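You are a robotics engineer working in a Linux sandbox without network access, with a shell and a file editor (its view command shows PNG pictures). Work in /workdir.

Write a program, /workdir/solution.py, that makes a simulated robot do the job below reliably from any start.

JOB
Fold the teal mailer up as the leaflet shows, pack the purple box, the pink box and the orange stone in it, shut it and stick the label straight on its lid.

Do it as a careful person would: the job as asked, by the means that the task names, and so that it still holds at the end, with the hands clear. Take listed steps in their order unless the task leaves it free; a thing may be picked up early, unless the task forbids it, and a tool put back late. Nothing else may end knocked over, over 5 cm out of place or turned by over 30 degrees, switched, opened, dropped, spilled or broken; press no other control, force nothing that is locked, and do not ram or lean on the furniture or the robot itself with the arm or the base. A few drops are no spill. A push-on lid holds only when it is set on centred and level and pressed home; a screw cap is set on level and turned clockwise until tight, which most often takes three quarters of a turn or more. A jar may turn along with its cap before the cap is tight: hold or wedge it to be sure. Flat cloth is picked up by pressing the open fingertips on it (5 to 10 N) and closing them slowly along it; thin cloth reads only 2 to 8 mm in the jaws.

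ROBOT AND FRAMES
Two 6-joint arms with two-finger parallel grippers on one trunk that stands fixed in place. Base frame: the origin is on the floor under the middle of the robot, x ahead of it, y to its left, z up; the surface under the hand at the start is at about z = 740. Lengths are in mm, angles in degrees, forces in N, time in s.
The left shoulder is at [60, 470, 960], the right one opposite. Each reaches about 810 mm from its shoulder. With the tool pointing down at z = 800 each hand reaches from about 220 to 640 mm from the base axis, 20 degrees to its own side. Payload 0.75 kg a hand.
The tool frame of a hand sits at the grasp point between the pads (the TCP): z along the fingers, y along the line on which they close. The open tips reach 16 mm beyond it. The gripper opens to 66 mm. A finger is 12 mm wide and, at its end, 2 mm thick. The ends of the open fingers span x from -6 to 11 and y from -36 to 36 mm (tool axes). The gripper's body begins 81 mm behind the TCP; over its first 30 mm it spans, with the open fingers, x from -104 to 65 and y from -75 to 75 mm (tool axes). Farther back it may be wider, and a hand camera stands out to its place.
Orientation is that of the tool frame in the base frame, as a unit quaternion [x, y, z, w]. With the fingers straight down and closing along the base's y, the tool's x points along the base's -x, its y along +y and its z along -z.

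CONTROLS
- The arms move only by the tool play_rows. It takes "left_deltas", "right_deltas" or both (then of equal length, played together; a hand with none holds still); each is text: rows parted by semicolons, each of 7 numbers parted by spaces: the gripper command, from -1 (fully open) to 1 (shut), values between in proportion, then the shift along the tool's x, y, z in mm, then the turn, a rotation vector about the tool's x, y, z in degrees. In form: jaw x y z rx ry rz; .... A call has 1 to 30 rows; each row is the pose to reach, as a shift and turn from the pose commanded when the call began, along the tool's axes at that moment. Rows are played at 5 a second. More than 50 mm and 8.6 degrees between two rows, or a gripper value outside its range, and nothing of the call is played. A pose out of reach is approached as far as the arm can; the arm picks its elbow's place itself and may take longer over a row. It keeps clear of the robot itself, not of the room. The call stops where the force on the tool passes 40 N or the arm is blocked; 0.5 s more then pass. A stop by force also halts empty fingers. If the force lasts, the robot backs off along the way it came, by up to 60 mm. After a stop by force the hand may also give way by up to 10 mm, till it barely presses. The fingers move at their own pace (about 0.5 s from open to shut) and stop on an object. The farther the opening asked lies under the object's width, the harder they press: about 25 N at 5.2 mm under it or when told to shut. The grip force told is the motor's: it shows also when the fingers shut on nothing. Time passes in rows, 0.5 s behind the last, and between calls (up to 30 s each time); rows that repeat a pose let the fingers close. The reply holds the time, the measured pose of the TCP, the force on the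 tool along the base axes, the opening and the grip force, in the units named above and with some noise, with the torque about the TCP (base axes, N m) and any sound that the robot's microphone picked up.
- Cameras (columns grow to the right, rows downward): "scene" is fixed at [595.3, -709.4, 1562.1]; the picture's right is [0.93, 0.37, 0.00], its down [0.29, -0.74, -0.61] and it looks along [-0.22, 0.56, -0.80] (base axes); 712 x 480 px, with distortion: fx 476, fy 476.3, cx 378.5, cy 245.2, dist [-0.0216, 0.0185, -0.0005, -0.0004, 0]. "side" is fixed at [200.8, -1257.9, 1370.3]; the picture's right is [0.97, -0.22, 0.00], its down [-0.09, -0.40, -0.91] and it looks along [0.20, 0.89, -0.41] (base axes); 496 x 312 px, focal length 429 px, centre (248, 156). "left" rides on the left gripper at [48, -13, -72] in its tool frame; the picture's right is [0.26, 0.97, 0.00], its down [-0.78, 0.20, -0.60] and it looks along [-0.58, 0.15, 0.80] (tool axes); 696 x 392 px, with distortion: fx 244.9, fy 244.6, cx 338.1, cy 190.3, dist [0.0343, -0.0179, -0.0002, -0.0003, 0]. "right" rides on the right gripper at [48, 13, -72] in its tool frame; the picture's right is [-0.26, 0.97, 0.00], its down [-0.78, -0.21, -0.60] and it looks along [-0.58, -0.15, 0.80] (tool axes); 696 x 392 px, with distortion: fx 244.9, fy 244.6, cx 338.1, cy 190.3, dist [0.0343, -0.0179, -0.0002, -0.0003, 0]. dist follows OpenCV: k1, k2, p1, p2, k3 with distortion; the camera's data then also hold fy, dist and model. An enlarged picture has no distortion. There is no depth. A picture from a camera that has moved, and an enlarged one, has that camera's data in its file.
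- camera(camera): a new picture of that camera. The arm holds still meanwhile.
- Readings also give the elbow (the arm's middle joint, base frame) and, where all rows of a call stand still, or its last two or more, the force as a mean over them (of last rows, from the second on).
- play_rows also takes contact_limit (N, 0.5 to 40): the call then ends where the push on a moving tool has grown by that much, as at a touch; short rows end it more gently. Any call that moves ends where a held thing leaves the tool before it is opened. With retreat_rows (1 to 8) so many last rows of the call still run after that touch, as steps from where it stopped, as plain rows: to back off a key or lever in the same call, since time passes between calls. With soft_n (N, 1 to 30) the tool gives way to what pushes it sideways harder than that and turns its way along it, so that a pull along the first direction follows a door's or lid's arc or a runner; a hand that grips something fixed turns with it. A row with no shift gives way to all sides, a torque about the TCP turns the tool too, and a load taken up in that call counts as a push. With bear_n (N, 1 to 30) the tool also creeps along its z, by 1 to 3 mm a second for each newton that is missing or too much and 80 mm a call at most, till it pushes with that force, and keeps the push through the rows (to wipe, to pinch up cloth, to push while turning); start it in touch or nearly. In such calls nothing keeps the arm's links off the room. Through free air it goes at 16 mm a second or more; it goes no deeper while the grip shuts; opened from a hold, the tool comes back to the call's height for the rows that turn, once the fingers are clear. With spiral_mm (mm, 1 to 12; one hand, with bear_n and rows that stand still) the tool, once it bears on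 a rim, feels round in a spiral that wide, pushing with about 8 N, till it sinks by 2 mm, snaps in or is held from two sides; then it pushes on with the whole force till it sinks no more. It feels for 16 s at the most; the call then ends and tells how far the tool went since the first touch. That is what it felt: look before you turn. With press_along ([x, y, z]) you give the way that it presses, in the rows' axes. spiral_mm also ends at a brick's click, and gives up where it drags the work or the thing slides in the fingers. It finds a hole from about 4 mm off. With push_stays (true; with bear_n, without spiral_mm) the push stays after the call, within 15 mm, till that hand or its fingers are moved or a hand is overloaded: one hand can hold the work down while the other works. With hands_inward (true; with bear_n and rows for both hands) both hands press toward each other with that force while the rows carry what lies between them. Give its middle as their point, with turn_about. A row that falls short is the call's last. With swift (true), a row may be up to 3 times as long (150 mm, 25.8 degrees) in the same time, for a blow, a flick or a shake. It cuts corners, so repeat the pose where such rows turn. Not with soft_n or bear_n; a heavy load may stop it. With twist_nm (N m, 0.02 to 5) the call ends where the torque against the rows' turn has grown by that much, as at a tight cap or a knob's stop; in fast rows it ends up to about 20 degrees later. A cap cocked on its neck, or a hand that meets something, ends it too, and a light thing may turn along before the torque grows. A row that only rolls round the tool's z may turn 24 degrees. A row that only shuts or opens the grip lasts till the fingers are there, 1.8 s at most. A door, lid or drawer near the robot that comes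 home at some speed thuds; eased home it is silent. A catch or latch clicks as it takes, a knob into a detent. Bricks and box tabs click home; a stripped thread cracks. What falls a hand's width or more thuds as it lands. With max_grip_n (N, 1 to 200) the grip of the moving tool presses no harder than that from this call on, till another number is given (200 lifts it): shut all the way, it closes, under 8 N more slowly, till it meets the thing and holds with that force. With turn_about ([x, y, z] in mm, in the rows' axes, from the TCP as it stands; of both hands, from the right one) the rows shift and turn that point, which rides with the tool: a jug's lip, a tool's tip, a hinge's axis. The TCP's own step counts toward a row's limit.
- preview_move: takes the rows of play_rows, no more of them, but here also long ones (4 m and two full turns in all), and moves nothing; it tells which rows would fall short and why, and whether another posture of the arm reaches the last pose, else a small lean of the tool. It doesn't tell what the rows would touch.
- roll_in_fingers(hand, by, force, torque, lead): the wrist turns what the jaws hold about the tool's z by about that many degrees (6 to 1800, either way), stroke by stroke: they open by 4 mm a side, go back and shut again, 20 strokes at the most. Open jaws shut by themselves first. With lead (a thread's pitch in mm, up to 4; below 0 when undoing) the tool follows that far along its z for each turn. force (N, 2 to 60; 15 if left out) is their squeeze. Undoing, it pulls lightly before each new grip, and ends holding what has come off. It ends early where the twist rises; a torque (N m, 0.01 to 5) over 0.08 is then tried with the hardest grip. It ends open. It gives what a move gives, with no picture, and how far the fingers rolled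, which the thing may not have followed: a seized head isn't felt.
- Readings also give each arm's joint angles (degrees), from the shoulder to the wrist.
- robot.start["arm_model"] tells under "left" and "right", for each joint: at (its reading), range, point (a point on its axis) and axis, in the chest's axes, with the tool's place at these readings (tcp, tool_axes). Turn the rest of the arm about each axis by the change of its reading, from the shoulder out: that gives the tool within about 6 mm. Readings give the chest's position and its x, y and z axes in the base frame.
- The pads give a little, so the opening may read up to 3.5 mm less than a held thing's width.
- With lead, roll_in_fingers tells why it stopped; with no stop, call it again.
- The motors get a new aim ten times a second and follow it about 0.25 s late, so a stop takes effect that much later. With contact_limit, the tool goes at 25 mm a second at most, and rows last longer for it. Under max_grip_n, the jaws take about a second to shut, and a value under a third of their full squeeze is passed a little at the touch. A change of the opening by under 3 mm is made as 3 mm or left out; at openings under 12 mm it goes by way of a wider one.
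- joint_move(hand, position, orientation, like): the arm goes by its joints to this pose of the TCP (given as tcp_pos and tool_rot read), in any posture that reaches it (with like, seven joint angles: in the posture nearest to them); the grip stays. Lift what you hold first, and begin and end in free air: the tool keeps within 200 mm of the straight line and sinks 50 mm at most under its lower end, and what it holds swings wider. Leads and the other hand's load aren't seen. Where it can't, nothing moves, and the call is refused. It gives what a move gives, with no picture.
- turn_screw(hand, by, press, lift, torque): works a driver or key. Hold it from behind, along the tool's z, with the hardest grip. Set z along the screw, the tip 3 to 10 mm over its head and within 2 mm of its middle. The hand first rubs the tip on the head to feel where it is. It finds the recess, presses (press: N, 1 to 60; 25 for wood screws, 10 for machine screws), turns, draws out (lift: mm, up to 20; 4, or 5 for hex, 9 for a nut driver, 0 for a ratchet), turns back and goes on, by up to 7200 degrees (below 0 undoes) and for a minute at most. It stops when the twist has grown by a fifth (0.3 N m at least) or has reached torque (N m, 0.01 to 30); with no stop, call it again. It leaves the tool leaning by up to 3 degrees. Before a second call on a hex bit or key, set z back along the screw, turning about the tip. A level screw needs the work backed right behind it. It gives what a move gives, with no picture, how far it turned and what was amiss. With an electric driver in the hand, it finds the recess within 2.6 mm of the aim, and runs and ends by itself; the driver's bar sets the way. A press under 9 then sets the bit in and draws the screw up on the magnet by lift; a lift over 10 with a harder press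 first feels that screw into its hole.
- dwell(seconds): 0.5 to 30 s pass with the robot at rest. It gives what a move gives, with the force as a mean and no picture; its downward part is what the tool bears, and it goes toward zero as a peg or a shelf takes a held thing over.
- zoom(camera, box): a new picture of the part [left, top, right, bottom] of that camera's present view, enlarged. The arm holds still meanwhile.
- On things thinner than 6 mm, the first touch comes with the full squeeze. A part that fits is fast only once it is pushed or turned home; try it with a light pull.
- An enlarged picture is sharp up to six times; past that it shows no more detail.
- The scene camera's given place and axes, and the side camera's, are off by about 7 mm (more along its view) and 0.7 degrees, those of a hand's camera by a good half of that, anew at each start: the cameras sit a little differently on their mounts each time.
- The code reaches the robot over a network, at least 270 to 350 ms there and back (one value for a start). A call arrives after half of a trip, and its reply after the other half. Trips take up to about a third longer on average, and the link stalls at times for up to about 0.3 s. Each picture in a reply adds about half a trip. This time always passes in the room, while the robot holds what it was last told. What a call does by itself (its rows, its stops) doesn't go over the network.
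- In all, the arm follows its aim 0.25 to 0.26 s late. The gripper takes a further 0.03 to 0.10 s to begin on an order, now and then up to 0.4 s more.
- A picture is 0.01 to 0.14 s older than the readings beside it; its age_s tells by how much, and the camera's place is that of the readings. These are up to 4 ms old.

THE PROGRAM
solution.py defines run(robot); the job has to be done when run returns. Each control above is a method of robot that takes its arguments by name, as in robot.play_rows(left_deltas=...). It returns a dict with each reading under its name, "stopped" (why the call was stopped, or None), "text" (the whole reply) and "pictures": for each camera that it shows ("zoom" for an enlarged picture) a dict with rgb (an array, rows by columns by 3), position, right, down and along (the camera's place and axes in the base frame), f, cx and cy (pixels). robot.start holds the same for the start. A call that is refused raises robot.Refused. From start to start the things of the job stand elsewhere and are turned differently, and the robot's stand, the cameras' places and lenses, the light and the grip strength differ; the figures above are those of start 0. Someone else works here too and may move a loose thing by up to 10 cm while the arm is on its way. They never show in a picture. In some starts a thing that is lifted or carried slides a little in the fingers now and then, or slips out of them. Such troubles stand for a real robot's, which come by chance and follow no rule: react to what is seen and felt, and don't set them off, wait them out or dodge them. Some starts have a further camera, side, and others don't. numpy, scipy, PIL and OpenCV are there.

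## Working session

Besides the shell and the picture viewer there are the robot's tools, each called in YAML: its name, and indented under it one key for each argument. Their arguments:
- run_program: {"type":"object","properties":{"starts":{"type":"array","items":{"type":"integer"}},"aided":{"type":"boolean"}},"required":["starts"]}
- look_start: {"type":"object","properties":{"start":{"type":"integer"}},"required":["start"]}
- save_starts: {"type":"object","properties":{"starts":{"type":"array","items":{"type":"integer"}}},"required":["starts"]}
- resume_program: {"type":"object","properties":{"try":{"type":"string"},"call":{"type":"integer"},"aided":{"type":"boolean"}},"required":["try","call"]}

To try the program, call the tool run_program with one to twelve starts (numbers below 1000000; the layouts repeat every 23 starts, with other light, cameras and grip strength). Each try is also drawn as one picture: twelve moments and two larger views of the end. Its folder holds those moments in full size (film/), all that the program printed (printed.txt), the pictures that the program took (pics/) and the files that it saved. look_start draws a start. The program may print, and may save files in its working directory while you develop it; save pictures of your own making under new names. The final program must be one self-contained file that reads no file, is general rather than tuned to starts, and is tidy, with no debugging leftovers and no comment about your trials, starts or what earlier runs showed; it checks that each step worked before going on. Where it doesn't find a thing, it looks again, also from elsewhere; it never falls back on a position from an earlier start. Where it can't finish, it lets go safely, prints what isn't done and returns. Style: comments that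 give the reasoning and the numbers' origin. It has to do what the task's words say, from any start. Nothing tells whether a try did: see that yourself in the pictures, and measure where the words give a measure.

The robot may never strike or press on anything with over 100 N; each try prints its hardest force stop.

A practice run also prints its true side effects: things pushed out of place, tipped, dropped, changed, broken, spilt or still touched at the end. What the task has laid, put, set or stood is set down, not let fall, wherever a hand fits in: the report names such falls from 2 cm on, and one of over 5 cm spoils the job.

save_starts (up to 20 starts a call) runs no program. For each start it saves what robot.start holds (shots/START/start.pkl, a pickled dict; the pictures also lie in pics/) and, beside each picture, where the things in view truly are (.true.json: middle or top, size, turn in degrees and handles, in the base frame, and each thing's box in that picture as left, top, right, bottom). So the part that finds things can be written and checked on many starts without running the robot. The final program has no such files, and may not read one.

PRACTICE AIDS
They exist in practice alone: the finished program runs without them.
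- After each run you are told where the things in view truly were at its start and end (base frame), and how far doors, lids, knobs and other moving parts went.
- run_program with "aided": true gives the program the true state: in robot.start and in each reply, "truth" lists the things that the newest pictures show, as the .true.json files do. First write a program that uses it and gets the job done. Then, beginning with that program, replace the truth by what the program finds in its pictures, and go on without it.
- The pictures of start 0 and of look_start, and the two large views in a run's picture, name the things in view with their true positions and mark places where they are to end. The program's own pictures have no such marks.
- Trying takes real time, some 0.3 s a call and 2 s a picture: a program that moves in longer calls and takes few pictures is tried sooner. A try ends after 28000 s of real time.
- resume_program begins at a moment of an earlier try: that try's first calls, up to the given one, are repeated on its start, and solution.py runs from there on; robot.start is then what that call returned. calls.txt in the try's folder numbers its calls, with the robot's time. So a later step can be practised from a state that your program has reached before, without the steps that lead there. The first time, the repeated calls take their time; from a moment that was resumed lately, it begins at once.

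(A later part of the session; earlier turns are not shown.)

run_program:
  starts: [84,85,86,87,88,89]
  aided: true

```text
start 84: the program ran to its end; ended at 1594 s after 571 calls; force stops 0; side effects: none; picture: runs/146_start84/film.png
truly, at the start (base frame, mm): teal mailer middle [362.0, 60.0, 741.0], turned -66.0 degrees; purple box middle [357.0, 343.0, 748.0], turned 98.0 degrees; teal mailer inside top [366.0, 61.0, 743.0], turned -66.0 degrees; pink box middle [302.0, -375.0, 748.0], turned -5.0 degrees; orange stone middle [325.0, -241.0, 749.0], turned -36.0 degrees; label middle [490.0, -303.0, 815.0], turned -64.0 degrees; teal mailer front wall middle [288.0, 26.0, 741.0], turned to -0.0 degrees (shut 90.0, open 0.0); teal mailer left front ear middle [243.0, 129.0, 741.0], turned to -0.0 degrees (shut 90.0, open 0.0); teal mailer right front ear middle [336.0, -76.0, 741.0], turned to -0.0 degrees (shut 90.0, open 0.0); teal mailer left outer wall middle [312.0, 171.0, 741.0], turned to -0.0 degrees (shut 90.0, open 0.0); teal mailer left wall top middle [299.0, 201.0, 741.0], turned to 0.0 degrees (shut 90.0, open 0.0); teal mailer right inner wall middle [439.0, -110.0, 741.0], turned to 0.0 degrees (shut 90.0, open 0.0); teal mailer right wall top middle [426.0, -81.0, 741.0], turned to 0.0 degrees (shut 90.0, open 0.0); teal mailer right outer wall middle [413.0, -52.0, 741.0], turned to -0.0 degrees (shut 90.0, open 0.0); teal mailer back wall middle [437.0, 93.0, 741.0], turned to -0.0 degrees (shut 90.0, open 0.0); teal mailer left inner wall middle [285.0, 230.0, 741.0], turned to 0.0 degrees (shut 90.0, open 0.0)
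truly, at the end (base frame, mm): teal mailer middle [382.0, -8.0, 741.0], turned -89.0 degrees; purple box middle [391.0, -14.0, 751.0], turned 91.0 degrees; teal mailer inside top [386.0, -8.0, 743.0], turned -89.0 degrees; pink box middle [391.0, -45.0, 767.0], turned 180.0 degrees; orange stone middle [389.0, 20.0, 768.0], turned 89.0 degrees; label middle [379.0, -29.0, 799.0], turned -89.0 degrees; label feeder middle [524.0, -287.0, 777.0], turned -64.0 degrees; teal mailer right wall top middle [383.0, -98.0, 799.0], turned to 91.2 degrees (shut 90.0, open 0.0); teal mailer left wall top middle [381.0, 82.0, 800.0], turned to 89.7 degrees (shut 90.0, open 0.0); teal mailer right front ear middle [353.0, -98.0, 769.0], turned to 89.4 degrees (shut 90.0, open 0.0); teal mailer right outer wall middle [383.0, -101.0, 771.0], turned to 89.5 degrees (shut 90.0, open 0.0); teal mailer left front ear middle [351.0, 82.0, 769.0], turned to 89.4 degrees (shut 90.0, open 0.0); teal mailer left outer wall middle [381.0, 86.0, 771.0], turned to 89.5 degrees (shut 90.0, open 0.0); teal mailer right inner wall middle [383.0, -94.0, 771.0], turned to 88.1 degrees (shut 90.0, open 0.0); teal mailer right lid wing middle [384.0, -90.0, 776.0], turned to 89.3 degrees (shut 90.0, open 0.0); teal mailer left inner wall middle [381.0, 79.0, 771.0], turned to 89.6 degrees (shut 90.0, open 0.0)
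truly, parts that move: teal mailer front wall turns from 90 (shut) to 0 (open) degrees: -0 at the start, -0 to 134.2 on the way, 89.3 at the end; teal mailer left front ear turns from 90 (shut) to 0 (open) degrees: -0 at the start, -0.3 to 172 on the way, 89.4 at the end; teal mailer right front ear turns from 90 (shut) to 0 (open) degrees: -0 at the start, -0.3 to 165.2 on the way, 89.4 at the end; teal mailer left outer wall turns from 90 (shut) to 0 (open) degrees: -0 at the start, -0 to 90.4 on the way, 89.5 at the end; teal mailer left wall top turns from 90 (shut) to 0 (open) degrees: 0 at the start, -1.1 to 98.8 on the way, 89.7 at the end; teal mailer right inner wall turns from 90 (shut) to 0 (open) degrees: 0 at the start, 0 to 110.2 on the way, 88.1 at the end; teal mailer right wall top turns from 90 (shut) to 0 (open) degrees: 0 at the start, 0 to 97.7 on the way, 91.2 at the end; teal mailer right outer wall turns from 90 (shut) to 0 (open) degrees: -0 at the start, -1.1 to 90.4 on the way, 89.5 at the end
While packing the orange stone: the orange stone is not in the jaws.

start 85: the program ran to its end; ended at 1721 s after 623 calls; force stops 0; side effects: none; picture: runs/146_start85/film.png
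truly, at the start (base frame, mm): teal mailer middle [411.0, 126.0, 741.0], turned -68.0 degrees; purple box middle [503.0, 397.0, 748.0], turned -157.0 degrees; teal mailer inside top [415.0, 128.0, 743.0], turned -68.0 degrees; pink box middle [421.0, -117.0, 748.0], turned -25.0 degrees; orange stone middle [579.0, -117.0, 749.0], turned 106.0 degrees; label middle [515.0, -282.0, 815.0], turned -84.0 degrees; teal mailer right front ear middle [380.0, -9.0, 741.0], turned to -0.0 degrees (shut 90.0, open 0.0); teal mailer right inner wall middle [482.0, -46.0, 741.0], turned to 0.0 degrees (shut 90.0, open 0.0); teal mailer right wall top middle [470.0, -17.0, 741.0], turned to 0.0 degrees (shut 90.0, open 0.0); teal mailer right outer wall middle [458.0, 13.0, 741.0], turned to -0.0 degrees (shut 90.0, open 0.0); teal mailer front wall middle [336.0, 95.0, 741.0], turned to -0.0 degrees (shut 90.0, open 0.0); teal mailer left outer wall middle [364.0, 240.0, 741.0], turned to -0.0 degrees (shut 90.0, open 0.0); teal mailer left wall top middle [352.0, 269.0, 741.0], turned to 0.0 degrees (shut 90.0, open 0.0); teal mailer left front ear middle [294.0, 200.0, 741.0], turned to -0.0 degrees (shut 90.0, open 0.0); teal mailer left inner wall middle [340.0, 299.0, 741.0], turned to 0.0 degrees (shut 90.0, open 0.0); teal mailer left back ear middle [442.0, 261.0, 741.0], turned to 0.0 degrees (shut 90.0, open 0.0)
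truly, at the end (base frame, mm): teal mailer middle [389.0, 20.0, 741.0], turned -87.0 degrees; purple box middle [397.0, 17.0, 751.0], turned 94.0 degrees; teal mailer inside top [393.0, 20.0, 743.0], turned -87.0 degrees; pink box middle [399.0, -14.0, 767.0], turned -177.0 degrees; label middle [389.0, 1.0, 799.0], turned -87.0 degrees; teal mailer left wall top middle [384.0, 110.0, 799.0], turned to 91.7 degrees (shut 90.0, open 0.0); label feeder middle [552.0, -278.0, 777.0], turned -84.0 degrees; teal mailer left front ear middle [354.0, 108.0, 769.0], turned to 89.4 degrees (shut 90.0, open 0.0); teal mailer left outer wall middle [384.0, 113.0, 771.0], turned to 89.5 degrees (shut 90.0, open 0.0); teal mailer left lid wing middle [385.0, 102.0, 776.0], turned to 88.9 degrees (shut 90.0, open 0.0); teal mailer left inner wall middle [384.0, 106.0, 771.0], turned to 87.6 degrees (shut 90.0, open 0.0); teal mailer left back ear middle [413.0, 112.0, 769.0], turned to 89.5 degrees (shut 90.0, open 0.0); teal mailer right wall top middle [395.0, -70.0, 799.0], turned to 93.5 degrees (shut 90.0, open 0.0); teal mailer right front ear middle [365.0, -72.0, 769.0], turned to 89.5 degrees (shut 90.0, open 0.0); teal mailer right outer wall middle [395.0, -73.0, 771.0], turned to 89.5 degrees (shut 90.0, open 0.0); teal mailer right inner wall middle [394.0, -66.0, 771.0], turned to 85.8 degrees (shut 90.0, open 0.0)
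truly, parts that move: teal mailer right front ear turns from 90 (shut) to 0 (open) degrees: -0 at the start, -5 to 171.6 on the way, 89.5 at the end; teal mailer right inner wall turns from 90 (shut) to 0 (open) degrees: 0 at the start, 0 to 110.1 on the way, 85.8 at the end; teal mailer right wall top turns from 90 (shut) to 0 (open) degrees: 0 at the start, 0 to 99.1 on the way, 93.5 at the end; teal mailer right outer wall turns from 90 (shut) to 0 (open) degrees: -0 at the start, -2 to 90.4 on the way, 89.5 at the end; teal mailer front wall turns from 90 (shut) to 0 (open) degrees: -0 at the start, -0 to 137.9 on the way, 89.3 at the end; teal mailer left outer wall turns from 90 (shut) to 0 (open) degrees: -0 at the start, -0 to 90.4 on the way, 89.5 at the end; teal mailer left wall top turns from 90 (shut) to 0 (open) degrees: 0 at the start, -0.1 to 99.1 on the way, 91.7 at the end; teal mailer left front ear turns from 90 (shut) to 0 (open) degrees: -0 at the start, -5 to 162.8 on the way, 89.4 at the end
While folding the front: the front has not stayed up.

start 86: the program ran to its end; ended at 1876 s after 668 calls; force stops 0; side effects: none; picture: runs/146_start86/film.png
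truly, at the start (base frame, mm): teal mailer middle [343.0, 92.0, 741.0], turned -68.0 degrees; purple box middle [541.0, 377.0, 748.0], turned -80.0 degrees; teal mailer inside top [347.0, 94.0, 743.0], turned -68.0 degrees; pink box middle [330.0, -287.0, 748.0], turned 38.0 degrees; orange stone middle [330.0, -158.0, 749.0], turned 5.0 degrees; label middle [493.0, -103.0, 815.0], turned -88.0 degrees; teal mailer left back ear middle [374.0, 227.0, 741.0], turned to 0.0 degrees (shut 90.0, open 0.0); teal mailer right front ear middle [313.0, -43.0, 741.0], turned to -0.0 degrees (shut 90.0, open 0.0); teal mailer back wall middle [419.0, 123.0, 741.0], turned to -0.0 degrees (shut 90.0, open 0.0); teal mailer left outer wall middle [297.0, 205.0, 741.0], turned to -0.0 degrees (shut 90.0, open 0.0); teal mailer right inner wall middle [415.0, -80.0, 741.0], turned to 0.0 degrees (shut 90.0, open 0.0); teal mailer right wall top middle [403.0, -51.0, 741.0], turned to 0.0 degrees (shut 90.0, open 0.0); teal mailer left wall top middle [284.0, 235.0, 741.0], turned to 0.0 degrees (shut 90.0, open 0.0); teal mailer left lid wing middle [454.0, 249.0, 741.0], turned to 0.0 degrees (shut 90.0, open 0.0); teal mailer right outer wall middle [390.0, -21.0, 741.0], turned to -0.0 degrees (shut 90.0, open 0.0); teal mailer lid middle [493.0, 154.0, 741.0], turned to -0.0 degrees (shut 90.0, open 0.0)
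truly, at the end (base frame, mm): teal mailer middle [362.0, 4.0, 741.0], turned -90.0 degrees; purple box middle [370.0, 3.0, 751.0], turned -89.0 degrees; teal mailer inside top [366.0, 4.0, 743.0], turned -90.0 degrees; pink box middle [369.0, -30.0, 767.0], turned 179.0 degrees; orange stone middle [366.0, 34.0, 768.0], turned 89.0 degrees; label middle [358.0, -18.0, 799.0], turned -90.0 degrees; teal mailer right wall top middle [362.0, -86.0, 799.0], turned to 91.4 degrees (shut 90.0, open 0.0); teal mailer left wall top middle [361.0, 94.0, 800.0], turned to 86.6 degrees (shut 90.0, open 0.0); teal mailer right outer wall middle [362.0, -90.0, 771.0], turned to 89.5 degrees (shut 90.0, open 0.0); teal mailer right front ear middle [332.0, -86.0, 769.0], turned to 89.4 degrees (shut 90.0, open 0.0); teal mailer left outer wall middle [361.0, 98.0, 771.0], turned to 89.5 degrees (shut 90.0, open 0.0); teal mailer left front ear middle [332.0, 94.0, 769.0], turned to 89.4 degrees (shut 90.0, open 0.0); teal mailer right inner wall middle [362.0, -82.0, 771.0], turned to 87.8 degrees (shut 90.0, open 0.0); teal mailer right lid wing middle [363.0, -78.0, 776.0], turned to 88.9 degrees (shut 90.0, open 0.0); teal mailer left inner wall middle [361.0, 90.0, 771.0], turned to 92.7 degrees (shut 90.0, open 0.0); teal mailer left lid wing middle [363.0, 86.0, 776.0], turned to 89.8 degrees (shut 90.0, open 0.0)
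truly, parts that move: teal mailer left back ear turns from 90 (shut) to 0 (open) degrees: 0 at the start, 0 to 171.9 on the way, 89.5 at the end; teal mailer right front ear turns from 90 (shut) to 0 (open) degrees: -0 at the start, -0 to 166.6 on the way, 89.4 at the end; teal mailer back wall turns from 90 (shut) to 0 (open) degrees: -0 at the start, -0.1 to 92.6 on the way, 91.1 at the end; teal mailer left outer wall turns from 90 (shut) to 0 (open) degrees: -0 at the start, -0 to 90.4 on the way, 89.5 at the end; teal mailer right inner wall turns from 90 (shut) to 0 (open) degrees: 0 at the start, 0 to 110.4 on the way, 87.8 at the end; teal mailer right wall top turns from 90 (shut) to 0 (open) degrees: 0 at the start, 0 to 97 on the way, 91.4 at the end; teal mailer left wall top turns from 90 (shut) to 0 (open) degrees: 0 at the start, 0 to 98.9 on the way, 86.6 at the end; teal mailer left lid wing turns from 90 (shut) to 0 (open) degrees: 0 at the start, 0 to 171.8 on the way, 89.8 at the end
While folding the front: the purple box is not in the jaws.
While raising the walls and rolling the sides: the hands find no way to move the mailer.
While raising the walls and rolling the sides: the mailer is not to be seen in the shape that it should have.

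start 87: the program ran to its end; ended at 1577 s after 562 calls; force stops 0; side effects: none; picture: runs/146_start87/film.png
truly, at the start (base frame, mm): teal mailer middle [358.0, -63.0, 741.0], turned -100.0 degrees; purple box middle [313.0, 223.0, 748.0], turned 40.0 degrees; teal mailer inside top [362.0, -64.0, 743.0], turned -100.0 degrees; pink box middle [338.0, -461.0, 748.0], turned -130.0 degrees; orange stone middle [319.0, -571.0, 749.0], turned -67.0 degrees; label middle [430.0, -477.0, 815.0], turned -97.0 degrees; teal mailer front wall middle [278.0, -49.0, 741.0], turned to -0.0 degrees (shut 90.0, open 0.0); teal mailer left front ear middle [298.0, 62.0, 741.0], turned to -0.0 degrees (shut 90.0, open 0.0); teal mailer left outer wall middle [379.0, 58.0, 741.0], turned to -0.0 degrees (shut 90.0, open 0.0); teal mailer right front ear middle [261.0, -161.0, 741.0], turned to -0.0 degrees (shut 90.0, open 0.0); label feeder middle [467.0, -481.0, 777.0], turned -97.0 degrees; teal mailer left wall top middle [384.0, 90.0, 741.0], turned to 0.0 degrees (shut 90.0, open 0.0); teal mailer back wall middle [439.0, -76.0, 741.0], turned to -0.0 degrees (shut 90.0, open 0.0); teal mailer right outer wall middle [338.0, -184.0, 741.0], turned to -0.0 degrees (shut 90.0, open 0.0); teal mailer left back ear middle [456.0, 35.0, 741.0], turned to 0.0 degrees (shut 90.0, open 0.0); teal mailer left inner wall middle [389.0, 121.0, 741.0], turned to 0.0 degrees (shut 90.0, open 0.0)
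truly, at the end (base frame, mm): teal mailer middle [419.0, 26.0, 741.0], turned -104.0 degrees; purple box middle [424.0, 20.0, 751.0], turned -105.0 degrees; teal mailer inside top [423.0, 25.0, 743.0], turned -104.0 degrees; pink box middle [418.0, -11.0, 767.0], turned 166.0 degrees; orange stone middle [435.0, 52.0, 768.0], turned 77.0 degrees; label middle [414.0, 8.0, 799.0], turned -104.0 degrees; label feeder middle [478.0, -477.0, 777.0], turned -106.0 degrees; teal mailer left wall top middle [441.0, 113.0, 799.0], turned to 93.4 degrees (shut 90.0, open 0.0); teal mailer left front ear middle [412.0, 120.0, 769.0], turned to 89.5 degrees (shut 90.0, open 0.0); teal mailer left outer wall middle [441.0, 117.0, 771.0], turned to 89.5 degrees (shut 90.0, open 0.0); teal mailer left inner wall middle [440.0, 110.0, 771.0], turned to 85.9 degrees (shut 90.0, open 0.0); teal mailer left lid wing middle [440.0, 105.0, 776.0], turned to 90.7 degrees (shut 90.0, open 0.0); teal mailer right wall top middle [398.0, -62.0, 800.0], turned to 90.4 degrees (shut 90.0, open 0.0); teal mailer left back ear middle [469.0, 106.0, 769.0], turned to 89.5 degrees (shut 90.0, open 0.0); teal mailer right outer wall middle [397.0, -65.0, 771.0], turned to 89.5 degrees (shut 90.0, open 0.0); teal mailer right front ear middle [369.0, -55.0, 769.0], turned to 89.4 degrees (shut 90.0, open 0.0)
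truly, parts that move: teal mailer front wall turns from 90 (shut) to 0 (open) degrees: -0 at the start, -0 to 136 on the way, 89.3 at the end; teal mailer left front ear turns from 90 (shut) to 0 (open) degrees: -0 at the start, -1.9 to 170.8 on the way, 89.5 at the end; teal mailer left outer wall turns from 90 (shut) to 0 (open) degrees: -0 at the start, -0 to 90.4 on the way, 89.5 at the end; teal mailer right front ear turns from 90 (shut) to 0 (open) degrees: -0 at the start, -1.9 to 168 on the way, 89.4 at the end; teal mailer left wall top turns from 90 (shut) to 0 (open) degrees: 0 at the start, 0 to 98.9 on the way, 93.4 at the end; teal mailer back wall turns from 90 (shut) to 0 (open) degrees: -0 at the start, -0 to 92.6 on the way, 91.1 at the end; teal mailer right outer wall turns from 90 (shut) to 0 (open) degrees: -0 at the start, -0 to 90.4 on the way, 89.5 at the end; teal mailer left back ear turns from 90 (shut) to 0 (open) degrees: 0 at the start, 0 to 169.6 on the way, 89.5 at the end
While packing the pink box: the pink box is not in the jaws.

start 88: the program ran to its end; ended at 1548 s after 562 calls; force stops 0; side effects: none; picture: runs/146_start88/film.png
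truly, at the start (base frame, mm): teal mailer middle [365.0, 91.0, 741.0], turned -89.0 degrees; purple box middle [353.0, 401.0, 748.0], turned 27.0 degrees; teal mailer inside top [369.0, 91.0, 743.0], turned -89.0 degrees; pink box middle [457.0, -286.0, 748.0], turned 51.0 degrees; orange stone middle [309.0, -181.0, 749.0], turned 44.0 degrees; label middle [477.0, -118.0, 815.0], turned -101.0 degrees; teal mailer left front ear middle [284.0, 203.0, 741.0], turned to -0.0 degrees (shut 90.0, open 0.0); teal mailer right front ear middle [286.0, -23.0, 741.0], turned to -0.0 degrees (shut 90.0, open 0.0); teal mailer left outer wall middle [364.0, 213.0, 741.0], turned to -0.0 degrees (shut 90.0, open 0.0); teal mailer right inner wall middle [367.0, -96.0, 741.0], turned to 0.0 degrees (shut 90.0, open 0.0); teal mailer front wall middle [284.0, 90.0, 741.0], turned to -0.0 degrees (shut 90.0, open 0.0); teal mailer right wall top middle [367.0, -64.0, 741.0], turned to 0.0 degrees (shut 90.0, open 0.0); teal mailer left wall top middle [363.0, 246.0, 741.0], turned to 0.0 degrees (shut 90.0, open 0.0); teal mailer right outer wall middle [367.0, -32.0, 741.0], turned to -0.0 degrees (shut 90.0, open 0.0); teal mailer left inner wall middle [363.0, 277.0, 741.0], turned to 0.0 degrees (shut 90.0, open 0.0); teal mailer left back ear middle [444.0, 205.0, 741.0], turned to 0.0 degrees (shut 90.0, open 0.0)
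truly, at the end (base frame, mm): teal mailer middle [357.0, 28.0, 741.0], turned -90.0 degrees; purple box middle [368.0, 24.0, 751.0], turned -90.0 degrees; teal mailer inside top [361.0, 28.0, 743.0], turned -90.0 degrees; pink box middle [367.0, -7.0, 767.0], turned -2.0 degrees; orange stone middle [363.0, 59.0, 768.0], turned 93.0 degrees; label middle [355.0, 9.0, 799.0], turned -90.0 degrees; teal mailer left wall top middle [357.0, 119.0, 800.0], turned to 89.7 degrees (shut 90.0, open 0.0); teal mailer left front ear middle [327.0, 118.0, 769.0], turned to 89.4 degrees (shut 90.0, open 0.0); teal mailer left outer wall middle [357.0, 122.0, 771.0], turned to 89.5 degrees (shut 90.0, open 0.0); teal mailer left inner wall middle [357.0, 115.0, 771.0], turned to 89.6 degrees (shut 90.0, open 0.0); teal mailer left lid wing middle [358.0, 111.0, 776.0], turned to 89.3 degrees (shut 90.0, open 0.0); teal mailer left back ear middle [386.0, 118.0, 769.0], turned to 89.5 degrees (shut 90.0, open 0.0); teal mailer right wall top middle [357.0, -62.0, 800.0], turned to 87.9 degrees (shut 90.0, open 0.0); teal mailer right outer wall middle [357.0, -65.0, 771.0], turned to 89.5 degrees (shut 90.0, open 0.0); teal mailer right front ear middle [327.0, -62.0, 769.0], turned to 89.4 degrees (shut 90.0, open 0.0); teal mailer right inner wall middle [357.0, -58.0, 771.0], turned to 91.4 degrees (shut 90.0, open 0.0)
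truly, parts that move: teal mailer left front ear turns from 90 (shut) to 0 (open) degrees: -0 at the start, -0 to 168.6 on the way, 89.4 at the end; teal mailer right front ear turns from 90 (shut) to 0 (open) degrees: -0 at the start, -0 to 169.3 on the way, 89.4 at the end; teal mailer left outer wall turns from 90 (shut) to 0 (open) degrees: -0 at the start, -0 to 90.4 on the way, 89.5 at the end; teal mailer right inner wall turns from 90 (shut) to 0 (open) degrees: 0 at the start, 0 to 109.8 on the way, 91.4 at the end; teal mailer front wall turns from 90 (shut) to 0 (open) degrees: -0 at the start, -0 to 132.3 on the way, 89.3 at the end; teal mailer right wall top turns from 90 (shut) to 0 (open) degrees: 0 at the start, 0 to 97 on the way, 87.9 at the end; teal mailer left wall top turns from 90 (shut) to 0 (open) degrees: 0 at the start, -1.6 to 98.2 on the way, 89.7 at the end; teal mailer right outer wall turns from 90 (shut) to 0 (open) degrees: -0 at the start, -1.2 to 90.4 on the way, 89.5 at the end

start 89: the program ran to its end; ended at 1803 s after 634 calls; force stops 0; side effects: none; picture: runs/146_start89/film.png
truly, at the start (base frame, mm): teal mailer middle [345.0, 138.0, 741.0], turned 52.0 degrees; purple box middle [347.0, 383.0, 748.0], turned 129.0 degrees; teal mailer inside top [342.0, 141.0, 743.0], turned 52.0 degrees; pink box middle [371.0, -79.0, 748.0], turned -77.0 degrees; orange stone middle [351.0, -309.0, 749.0], turned -117.0 degrees; label middle [443.0, -279.0, 815.0], turned -85.0 degrees; teal mailer left front ear middle [339.0, 0.0, 741.0], turned to -0.0 degrees (shut 90.0, open 0.0); teal mailer left inner wall middle [230.0, -9.0, 741.0], turned to 0.0 degrees (shut 90.0, open 0.0); teal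 mailer left wall top middle [250.0, 16.0, 741.0], turned to 0.0 degrees (shut 90.0, open 0.0); teal mailer left outer wall middle [270.0, 42.0, 741.0], turned to -0.0 degrees (shut 90.0, open 0.0); teal mailer back wall middle [281.0, 188.0, 741.0], turned to -0.0 degrees (shut 90.0, open 0.0); teal mailer front wall middle [409.0, 88.0, 741.0], turned to 0.0 degrees (shut 90.0, open 0.0); teal mailer left back ear middle [212.0, 98.0, 741.0], turned to 0.0 degrees (shut 90.0, open 0.0); label feeder middle [480.0, -275.0, 777.0], turned -85.0 degrees; teal mailer right outer wall middle [420.0, 235.0, 741.0], turned to -0.0 degrees (shut 90.0, open 0.0); teal mailer right back ear middle [351.0, 277.0, 741.0], turned to 0.0 degrees (shut 90.0, open 0.0)
truly, at the end (base frame, mm): teal mailer middle [382.0, 1.0, 741.0], turned -87.0 degrees; purple box middle [392.0, -2.0, 751.0], turned 93.0 degrees; teal mailer inside top [386.0, 1.0, 743.0], turned -87.0 degrees; pink box middle [394.0, -34.0, 767.0], turned 2.0 degrees; orange stone middle [387.0, 28.0, 768.0], turned -88.0 degrees; label middle [381.0, -16.0, 799.0], turned -88.0 degrees; label feeder middle [475.0, -277.0, 777.0], turned -85.0 degrees; teal mailer left wall top middle [378.0, 91.0, 800.0], turned to 89.2 degrees (shut 90.0, open 0.0); teal mailer right wall top middle [386.0, -89.0, 800.0], turned to 89.3 degrees (shut 90.0, open 0.0); teal mailer left front ear middle [348.0, 90.0, 769.0], turned to 89.4 degrees (shut 90.0, open 0.0); teal mailer left outer wall middle [377.0, 94.0, 771.0], turned to 89.5 degrees (shut 90.0, open 0.0); teal mailer right front ear middle [356.0, -90.0, 769.0], turned to 89.4 degrees (shut 90.0, open 0.0); teal mailer left inner wall middle [378.0, 87.0, 771.0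], turned to 90.1 degrees (shut 90.0, open 0.0); teal mailer left lid wing middle [379.0, 83.0, 776.0], turned to 89.2 degrees (shut 90.0, open 0.0); teal mailer right outer wall middle [386.0, -92.0, 771.0], turned to 89.5 degrees (shut 90.0, open 0.0); teal mailer left back ear middle [406.0, 92.0, 769.0], turned to 89.5 degrees (shut 90.0, open 0.0)
truly, parts that move: teal mailer left front ear turns from 90 (shut) to 0 (open) degrees: -0 at the start, -2 to 168.3 on the way, 89.4 at the end; teal mailer left inner wall turns from 90 (shut) to 0 (open) degrees: 0 at the start, 0 to 110 on the way, 90.1 at the end; teal mailer left wall top turns from 90 (shut) to 0 (open) degrees: 0 at the start, 0 to 98.6 on the way, 89.2 at the end; teal mailer left outer wall turns from 90 (shut) to 0 (open) degrees: -0 at the start, -0 to 90.4 on the way, 89.5 at the end; teal mailer back wall turns from 90 (shut) to 0 (open) degrees: -0 at the start, -0.1 to 92.6 on the way, 91.1 at the end; teal mailer front wall turns from 90 (shut) to 0 (open) degrees: 0 at the start, 0 to 135.9 on the way, 89.3 at the end; teal mailer left back ear turns from 90 (shut) to 0 (open) degrees: 0 at the start, 0 to 171.9 on the way, 89.5 at the end; teal mailer right outer wall turns from 90 (shut) to 0 (open) degrees: -0 at the start, -0.1 to 90.4 on the way, 89.5 at the end
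While packing the pink box: the pink box does not lie where it should.
```

```bash
cd /workdir; W=150 ./S | grep -v "^\[20 .*stuck"
```

```text
== 146_start84 L15
[14 @387]  TROUBLE 395 the orange stone is not in the jaws ['pack', 'shift']
[21 @524]    567 stuck [18.9 -3.5 62.6] 0.5 0.79 (381,-3,-89) tray[5. 1. 1.]-0.1 (([26., -3., 59.]), (-0.1))
[21 @524]END 22 @567
== 146_start85 L16
[4 @128]  TROUBLE 179 the front has not stayed up ['crease']
[21 @577]    620 stuck [16.2 -0.4 62.6] -0.5 0.8 (391,23,-86) tray[ 3. -2.  1.]-0.7 (([22., -3., 59.]), (-0.7))
[21 @577]END 22 @620
== 146_start86 L17
[4 @128]  TROUBLE 138 the purple box is not in the jaws ['crease', 'staged', 'carry', 'clear', 'put_aside', 'shift_to_best', 'shift']
[10 @288]  TROUBLE 318 the hands find no way to move the mailer ['build_tray', 'staged', 'carry', 'plan_carry']
[10 @288]  TROUBLE 359 the mailer is not to be seen in the shape that it should have ['build_tray', 'roll', 'locate']
[21 @622]    665 stuck [26.5 -2.5 62.6] 0.0 0.89 (354,2,-90) tray[-2.  8.  1.]0.2 (([20.,  4., 59.]), (0.2))
[21 @622]END 22 @665
== 146_start87 L18
[13 @329]  TROUBLE 339 the pink box is not in the jaws ['pack', 'shift']
[21 @516]    559 stuck [20.5 -0.5 62.6] -0.5 0.83 (419,29,-104) tray[3. 0. 1.]-0.3 (([22., -0., 59.]), (-0.3))
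[21 @516]END 22 @559
== 146_start88 L19
[21 @516]    559 stuck [17.  -1.5 62.6] 0.0 0.82 (356,27,-90) tray[-1.  1.  1.]0.2 (([18., -1., 59.]), (0.2))
[21 @516]END 22 @559
== 146_start89 L20
[13 @411]  TROUBLE 435 the pink box does not lie where it should ['pack']
[21 @588]    631 stuck [15.8  0.1 62.6] -0.5 0.88 (388,-3,-87) tray[-4. -6.  1.]0.4 (([13., -8., 59.]), (-0.6))
[21 @588]END 22 @631
```

```bash
cd /workdir; ls; wc -l src/*; cat x.py; ls runs | tail -20
```

```text
L
R
S
a.txt
b.txt
build.py
common.py
d
dev
dry.py
dryall.sh
drysum.py
ed.py
fin.py
good_136.py
lay.py
m.png
mont.py
off.py
pics
rooms.pkl
rooms2.pkl
runs
shots
solution.py
src
src_old1
start0
t.py
t1.py
t10.py
t11.py
t12.py
t13.py
t14.py
t15.py
t16.py
t2.py
t3.py
t30.py
t4.py
t40.py
t41.py
t42.py
t43.py
t44.py
t45.py
t5.py
t50.py
t51.py
t52.py
t53.py
t6.py
t7.py
t8.py
t9.py
truths.pkl
x.py
x2.py
   366 src/a_base.py
   391 src/b_see.py
   164 src/b_things.py
    85 src/c_cal.py
   250 src/d_shape.py
   129 src/e_survey.py
   193 src/f_goods.py
   170 src/g_carry.py
   547 src/h_fold.py
   169 src/i_lid.py
   136 src/j_label.py
    91 src/k_job.py
   194 src/z_dev.py
  2885 total
def run(robot): dev(robot,most=8)
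138_start77
138_start78
139_start76
140_start76
141_start76
142_start76
143_start76
144_start71
145_start74
145_start79
145_start80
145_start81
145_start82
145_start83
146_start84
146_start85
146_start86
146_start87
146_start88
146_start89
```

```bash
cd /workdir; cat build.py; cat src/a_base.py
```

```text
import sys,glob
src=''.join(open(f).read() for f in sorted(glob.glob('/workdir/src/[a-y]_*.py')))
if len(sys.argv)>1: src+=open('/workdir/src/z_dev.py').read()+'\n'+open(sys.argv[1]).read()
compile(src,'solution.py','exec'); open('/workdir/solution.py','w').write(src)
"""Fold the teal mailer, pack the three goods in it, shut it and stick the label on its lid.

The arms are soft, and their readings are some degrees off. So the program first calibrates both arms on the flat
blank, and from then on works in true fingertip poses and looks with the hand cameras alone.

Card springs back by almost half of a bend. Each crease is therefore bent beforehand, while there is room, so far
that its panel stays where it is needed. Then one hand holds both walls upright while the other rolls a side.

Every step lists many ways of holding the hands and takes the one that the arms reach best, clear of all else; if none
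is good, the mailer is first slid to a better place. Every step is checked in pictures or by the jaws' opening, and
tried again from a fresh look if it has not worked.

Lengths are in mm, angles in degrees, forces in N.
"""
import itertools
import re
from functools import partial

import cv2
import numpy as np
from scipy.optimize import least_squares
from scipy.spatial import ConvexHull
from scipy.spatial.transform import Rotation

TABLE = 740.0
SIDES = ("left", "right")
UP = np.array([0.0, 0.0, 1.0])
SHUT, OPEN = 1.0, -1.0


class Trouble(Exception):
    """A step has not worked."""


# ---------------------------------------------------------------- geometry

def vec(*v):
    return np.array(v, float)


def unit(v):
    v = np.asarray(v, float)
    return v / (np.linalg.norm(v) + 1e-12)


def cross(a, b):
    return np.array([a[1] * b[2] - a[2] * b[1], a[2] * b[0] - a[0] * b[2], a[0] * b[1] - a[1] * b[0]])


def sind(a):
    return np.sin(np.radians(a))


def cosd(a):
    return np.cos(np.radians(a))


def wrap(a, period=360.0):
    return (a + period / 2) % period - period / 2


def turned(v):
    """Rotation matrix of a rotation vector in degrees."""
    return cv2.Rodrigues(np.radians(np.asarray(v, float)))[0]


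def turn_of(R):
    """Rotation vector, in degrees, of a rotation matrix."""
    return Rotation.from_matrix(R).as_rotvec(degrees=True)


def about_z(a):
    return turned([0, 0, a])


def nearest_rotation(M):
    u, _, v = np.linalg.svd(M)
    return u @ v


def tool_axes(z, y):
    """Tool orientation with the fingers along z that close as nearly along y as they can."""
    z = unit(z)
    y = unit(np.asarray(y, float) - z * np.dot(y, z))
    return np.column_stack([cross(y, z), y, z])


def jaw_for(opening):
    return float(np.clip(1 - opening / 33.0, -1, 1))


# ---------------------------------------------------------------- arms

TIP = vec(2.3, 0, 16)            # the middle of the fingertips' ends in the tool frame
JOINTS = [0, 1, 3, 4, 5, 6]      # of the seven angles that are read, the third is a dummy

# What lies between the motors' readings and the true hand, and how large it may be (one sigma):
# joint zeros, play taken up by the load, play taken up by the last motion, the arm's foot
# (shift, turn), and the camera's seat on the hand (shift, turn).
ZERO, LOAD_PLAY, MOVE_PLAY, FOOT, SEAT = slice(0, 6), slice(6, 12), slice(12, 18), slice(18, 24), slice(24, 30)
ERROR_SIGMA = vec(1.5, 1.5, 1.5, 2.5, 3, 3, 0.01, 0.01, 0.01, 0.4, 0.4, 0.4, 0.3, 0.1, 0.1, 0.2, 0.2, 0.2,
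                  10, 10, 10, 0.3, 0.3, 0.5, 4, 4, 4, 0.4, 0.4, 0.4)


# How hard each joint pushes per radian that it is held off its command (N m), from the force readings.
STIFFNESS = vec(60, 270, 260, 20, 70, 20)
# A joint comes to rest this many degrees off its command: SAG for each N m of the arm's weight on it, and
# FRICTION, with 0.06 more for each N m, against its last motion. Fitted to readings after free moves.
SAG = vec(0, 0.134, 0.135, 0.7, 0.4, 0)
FRICTION = vec(0.11, 0.3, 0.25, 0.13, 0.22, 0.17)


def other_side(side):
    return SIDES[side == "left"]


class Arm:
    """One arm's kinematics, its calibration, and what was last commanded and read."""

    def __init__(self, side, start):
        self.side = side
        self.sign = 1 if side == "left" else -1
        model = start["arm_model"][side]
        chest = np.array(start["chest position"], float)
        self.home = np.array(model["at"], float)[JOINTS]
        self.points = np.array(model["point"], float)[JOINTS] + chest
        self.axes = np.array([unit(a) for a in np.array(model["axis"], float)[JOINTS]])
        self.limits = np.array(model["range"], float)[JOINTS] + [3, -3]
        self.home_tcp = np.array(model["tcp"], float) + chest
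        self.home_axes = nearest_rotation(np.array(model["tool_axes"], float).T)
        self.error = np.zeros(30)
        self.way = np.zeros(6)                   # the direction in which each joint last moved
        self.extra_lead = np.zeros((2, 6))       # learnt on top of sag and friction, moving down and moving up
        self.stops = []                          # postures in which the arm was stopped short, to be shunned
        self.q = self.home.copy()
        self.take(start)
        self.command = (self.tcp, self.tcp_axes)
        self.q_command = self.q.copy()
        self.q_aim = self.q.copy()
        self.jaw = jaw_for(self.opening)
        self.lens = vec(48.2, -12.8 * self.sign, -72.3)      # the hand camera in the tool frame
        self.lens_axes = nearest_rotation(np.array([[0.2564, -0.7758, -0.5765], [0.9665, 0.2058, 0.153], [0, -0.5965, 0.8026]]))
        if side == "right":
            self.lens_axes = np.diag([1, -1, 1]) @ self.lens_axes @ np.diag([-1, 1, 1])

    def chain(self, q):
        """TCP, tool axes, and each joint's point and axis."""
        R, t = np.eye(3), np.zeros(3)
        points, axes = np.empty((6, 3)), np.empty((6, 3))
        for i in range(6):
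            points[i], axes[i] = R @ self.points[i] + t, R @ self.axes[i]
            R = R @ turned(self.axes[i] * (q[i] - self.home[i]))
            t = points[i] - R @ self.points[i]
        return R @ self.home_tcp + t, R @ self.home_axes, points, axes

    def load_signs(self, q):
        """Which way the hand's weight pushes each joint (a soft sign of its torque)."""
        tcp, R, points, axes = self.chain(q)
        centre = tcp - 110 * R[:, 2] - 10 * R[:, 0]
        return np.tanh((np.cross(centre - points, -UP) * axes).sum(1) / 12)

    def lead(self, q, way):
        """How far the command has to lie beyond the joint angles q, for joints that move this way."""
        tcp, R, points, axes = self.chain(q)
        # Upper arm, forearm and hand: the last joint that carries each, its weight in N, and its middle.
        parts = ((1, 8, (points[1] + points[2]) / 2), (2, 8, (points[2] + points[4]) / 2), (5, 10, tcp - R @ vec(10, 0, 110)))
        torque = sum((np.cross(middle - points, -UP) * axes).sum(1) * weight / 1000 * (np.arange(6) <= last) for last, weight, middle in parts)
        return way * (FRICTION + 0.06 * np.abs(torque)) - SAG * torque + np.where(way > 0, self.extra_lead[1], self.extra_lead[0])

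    def true_pose(self, q, error=None, way=None, load=None):
        e = self.error if error is None else error
        way = self.way if way is None else way
        load = self.load_signs(q) if load is None else load
        tcp, R = self.chain(q + e[ZERO] + e[LOAD_PLAY] * load - e[MOVE_PLAY] * way)[:2]
        foot = turned(e[FOOT][3:])
        return self.points[0] + foot @ (tcp - self.points[0]) + e[FOOT][:3], foot @ R

    def solve(self, tcp, R, q):
        """Joint angles near q at which the readings would give this pose, and the miss in mm."""
        q = np.array(q, float)
        for _ in range(40):
            t, Q, points, axes = self.chain(q)
            miss = np.r_[tcp - t, 200 * cv2.Rodrigues(R @ Q.T)[0].ravel()]
            if np.abs(miss).max() < 0.05:
                break
            J = np.vstack([np.cross(axes, t - points).T, 200 * axes.T])
            step = np.degrees(np.linalg.solve(J.T @ J + 20 * np.eye(6), J.T @ miss))
            before, q = q, np.clip(q + step * min(1, 20 / np.abs(step).max()), *self.limits.T)
            if np.abs(q - before).max() < 0.002:
                break
        return q, float(np.linalg.norm(miss))

    def solve_true(self, tcp, R, q):
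        """Readings near q at which the hand truly has this pose."""
        e = self.error
        foot = turned(e[FOOT][3:])
        tcp = self.points[0] + foot.T @ (tcp - e[FOOT][:3] - self.points[0])
        q, miss = self.solve(tcp, foot.T @ R, q + e[ZERO])
        return q - e[ZERO] - e[LOAD_PLAY] * self.load_signs(q), miss

    def take(self, reply):
        side = self.side
        self.tcp = np.array(reply[side + "_tcp_pos"], float)
        self.tcp_axes = Rotation.from_quat(reply[side + "_tool_rot"]).as_matrix()
        self.force = np.array(reply[side + "_ft_force"], float)
        self.opening = float(reply[side + "_opening"])
        # The pose is read more finely than the joint angles are.
        q = self.solve(self.tcp, self.tcp_axes, np.array(reply[side + "_joint angles"], float)[JOINTS])[0]
        self.way = np.clip(self.way + (q - self.q) / 0.3 * (np.abs(q - self.q) > 0.06), -1, 1)
        self.q = q

    def camera_pose(self, q, error=None, way=None, load=None):
        seat = (self.error if error is None else error)[SEAT]
        tcp, R = self.true_pose(q, error, way, load)
        return tcp + R @ (self.lens + seat[:3]), R @ turned(seat[3:]) @ self.lens_axes

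    def tip(self):
        """Where the point between the fingertips truly is, and the tool's axes."""
        tcp, R = self.true_pose(self.q)
        return tcp + R @ TIP, R

    def aim(self):
        """Where the fingertips were last sent."""
        tcp, R = self.true_pose(self.q_aim, way=np.zeros(6))
        return tcp + R @ TIP, R

    def posture(self, tip, R, q=None):
        return self.solve_true(tip - R @ TIP, R, self.q if q is None else q)

    def postures(self, stations):
        """Joint angles for many stations at once, in closed form, and the room (mm) left to the arm's limits.

        The shoulder, elbow and wrist bend in one upright plane, and the wrist's three axes meet in a point."""
        tcp, R0, (_, shoulder, elbow, _, wrist, _), _ = self.chain(vec(0, 0, 90, 0, 0, 0))
        a, b = np.linalg.norm(elbow - shoulder), np.linalg.norm(wrist - elbow)
        crook = np.arctan2(*(elbow - shoulder)[::2])
        R = np.array([s[1] for s in stations])
        x, y, h = (np.array([s[0] for s in stations]) - R @ (TIP + R0.T @ (tcp - wrist)) - self.error[FOOT][:3] - shoulder).T
        span = np.sqrt(x * x + y * y + h * h)
        bend = np.arccos(np.clip((span ** 2 - a * a - b * b) / (2 * a * b), -1, 1))
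        heading, upper = np.arctan2(y, x), np.arctan2(np.hypot(x, y), h) - np.arctan2(b * np.sin(bend), a + b * np.cos(bend))
        forearm = Rotation.from_euler("ZY", np.c_[heading, upper + bend - np.pi / 2])
        hand = (forearm.inv() * Rotation.from_matrix(R @ R0.T)).as_euler("XYX")
        mirror = vec(-self.sign, 1, 1, -self.sign, 1, -self.sign)
        q = np.degrees(np.c_[heading, upper - crook, bend + crook, hand]) * mirror - self.error[ZERO]
        # A degree at a joint counts as 3 mm. The wrist must stay bent, or its two rolling joints would spin.
        room = 3 * np.minimum(np.minimum(q - self.limits[:, 0], self.limits[:, 1] - q)[:, [0, 1, 3, 4, 5]].min(1), q[:, 4] - 10)
        return q, np.minimum(room, np.minimum(a + b - 4 - span, span - 170))

    def pushing(self, station, force):
        """The station to aim at so that the tips, held back at this one, push with the force."""
        q = self.posture(*station[:2], self.q_aim)[0]
        tcp, R, points, axes = self.chain(q)
        bend = np.degrees(np.cross(axes, tcp + R @ TIP - points) @ force / 1000 / STIFFNESS)
        tcp, R = self.true_pose(np.clip(q + bend, *(self.limits + [3, -3]).T), way=np.zeros(6))
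        return (tcp + R @ TIP, R) + tuple(station[2:])


class Rig:
    """The robot, moved in true fingertip poses."""

    def __init__(self, robot):
        self.robot = robot
        self.arms = {side: Arm(side, robot.start) for side in SIDES}
        self.reply = robot.start
        self.load = None         # what a hand is carrying, as a solid about its fingertips
        self.clicks = 0

    def call(self, name, **arguments):
        self.reply = getattr(self.robot, name)(**arguments)
        if "left_tcp_pos" in self.reply:
            for arm in self.arms.values():
                arm.take(self.reply)
        self.clicks += str(self.reply.get("heard")).count("click")
        return self.reply

    def joint_path(self, arm, stations, step, turn, glide):
        """Joint angles and jaw, row by row, through stations (tip, axes[, jaw]) on straight lines.

        The jaw takes its new value as the hand sets out for a station, or glides to it on the way."""
        (tip, R), q, jaw, rows = arm.aim(), arm.q_aim, arm.jaw, []
        for station in stations:
            goal, Q = np.asarray(station[0], float), station[1]
            before, jaw = jaw, station[2] if len(station) > 2 else jaw
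            swing, spread = turn_of(R.T @ Q), (jaw - before) * glide
            n = max(1, int(np.ceil(max(np.linalg.norm(goal - tip) / step, np.linalg.norm(swing) / turn, 33 * abs(spread) / step) - 0.01)))
            for f in np.arange(1, n + 1) / n:
                q, miss = arm.posture(tip + (goal - tip) * f, R @ turned(swing * f), q)
                if miss > 30:      # a little less is met only in drawing back, where it does no harm
                    raise Trouble(f"the {arm.side} hand cannot reach {np.round(goal)}")
                rows.append((q, jaw - spread * (1 - f)))
            tip, R = goal, Q
        return rows

    def go(self, side, stations, step=30.0, turn=6.0, settle=False, glide=False, **options):
        """Lead a hand's fingertips through stations."""
        self.play(side, self.joint_path(self.arms[side], stations, step, turn, glide), settle, **options)

    def anchor(self, side):
        """Rows count from the last command, which no reading tells. In free air a move by the joints sets it anew."""
        arm = self.arms[side]
        tcp, R = arm.command
        like = np.zeros(7)
        like[JOINTS] = arm.q_command
        try:
            self.call("joint_move", hand=side, position=tcp.tolist(), orientation=Rotation.from_matrix(R).as_quat().tolist(), like=like.tolist())
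        except self.robot.Refused:
            pass

    def play(self, side, path, settle=False, from_reading=False, free=True, **options):
        """Play a joint path, leading each joint by what its friction will cost. In free air that lead is learnt on."""
        arm, commands = self.arms[side], []
        last = arm.q - arm.error[MOVE_PLAY] * arm.way if from_reading else arm.q_aim
        lead, way, run = arm.q_command - last, np.zeros(6), np.zeros(6)
        for q, jaw in path:
            change = q - last
            moving = np.abs(change) > 0.06
            run = np.where(moving, np.where(np.sign(change) == way, run, 0) + np.abs(change), run)
            way = np.where(moving, np.sign(change), way)
            last = np.where(moving, q, last)
            lead = np.where(moving, arm.lead(q, way) + arm.error[MOVE_PLAY] * way, lead)
            commands.append((q, last + lead, jaw))
        self.send(arm, commands, options)
        if free:
            way *= run > 1.5
            surprise = np.clip(arm.q_command - arm.q - arm.lead(arm.q, way), -0.5, 0.5)
            arm.extra_lead += 0.12 * surprise * np.array([way < 0, way > 0])
        if settle and np.linalg.norm(arm.tip()[0] - arm.aim()[0]) > 1.2:
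            self.play(side, path[-1:], from_reading=True)

    @staticmethod
    def within_limits(arm, commands):
        """Rows as (aim, command, jaw, TCP, axes), split where a step would pass 50 mm or 8.6 degrees."""
        rows = [(arm.q_aim, arm.q_command, arm.jaw, *arm.command)]
        for aim, command, jaw in commands:
            old_aim, old, _, old_tcp, old_R = rows[-1]
            tcp, R = arm.chain(command)[:2]
            swing = turn_of(old_R.T @ R)
            parts = int(np.ceil(max(1, np.linalg.norm(tcp - old_tcp) / 44, np.linalg.norm(swing) / 7.6)))
            rows += [(old_aim + f * (aim - old_aim), old + f * (command - old), jaw, old_tcp + f * (tcp - old_tcp), old_R @ turned(f * swing))
                     for f in np.arange(1, parts + 1) / parts]
        return rows[1:]

    def send(self, arm, commands, options):
        """Play rows of (aim, command, jaw), 30 at a call."""
        other = self.arms[other_side(arm.side)]
        resting = (other.q_aim, other.q_command, other.jaw)
        while commands:
            rows, (tcp, R) = self.within_limits(arm, commands), arm.command
            text = "; ".join(" ".join(f"{v:.3f}" for v in np.r_[jaw, R.T @ (p - tcp), turn_of(R.T @ Q)]) for _, _, jaw, p, Q in rows[:30])
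            arm.q_aim, arm.q_command, arm.jaw, *arm.command = rows[:30][-1]
            reply = self.call("play_rows", **{arm.side + "_deltas": text}, **options)
            short = [each for each in self.arms.values() if reply["stopped"] or f"{each.side} hand out of reach" in reply["text"]]
            for each in short:
                # The robot has set its command back to where the tool was, and the arm has sagged from there.
                each.q_aim, each.q_command = each.q.copy(), each.q + each.lead(each.q, np.zeros(6))
                each.command = each.chain(each.q_command)[:2]
                self.anchor(each.side)
            # Card that slides between half-open jaws counts as a lost load. That is no reason to stop.
            slipped = re.search(r"stopped in row (\d+)[^:]*: the held thing left", reply["text"])
            if short and (self.load or not slipped):
                arm.stops.append(arm.q)
                raise Trouble(f"the {arm.side} arm stopped short: {reply['stopped'] or 'out of reach'}")
            if slipped:
                self.send(other, [resting], {})
            commands = [row[:3] for row in rows[min(int(slipped[1]), len(rows) - 1) if slipped else 30:]]
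```

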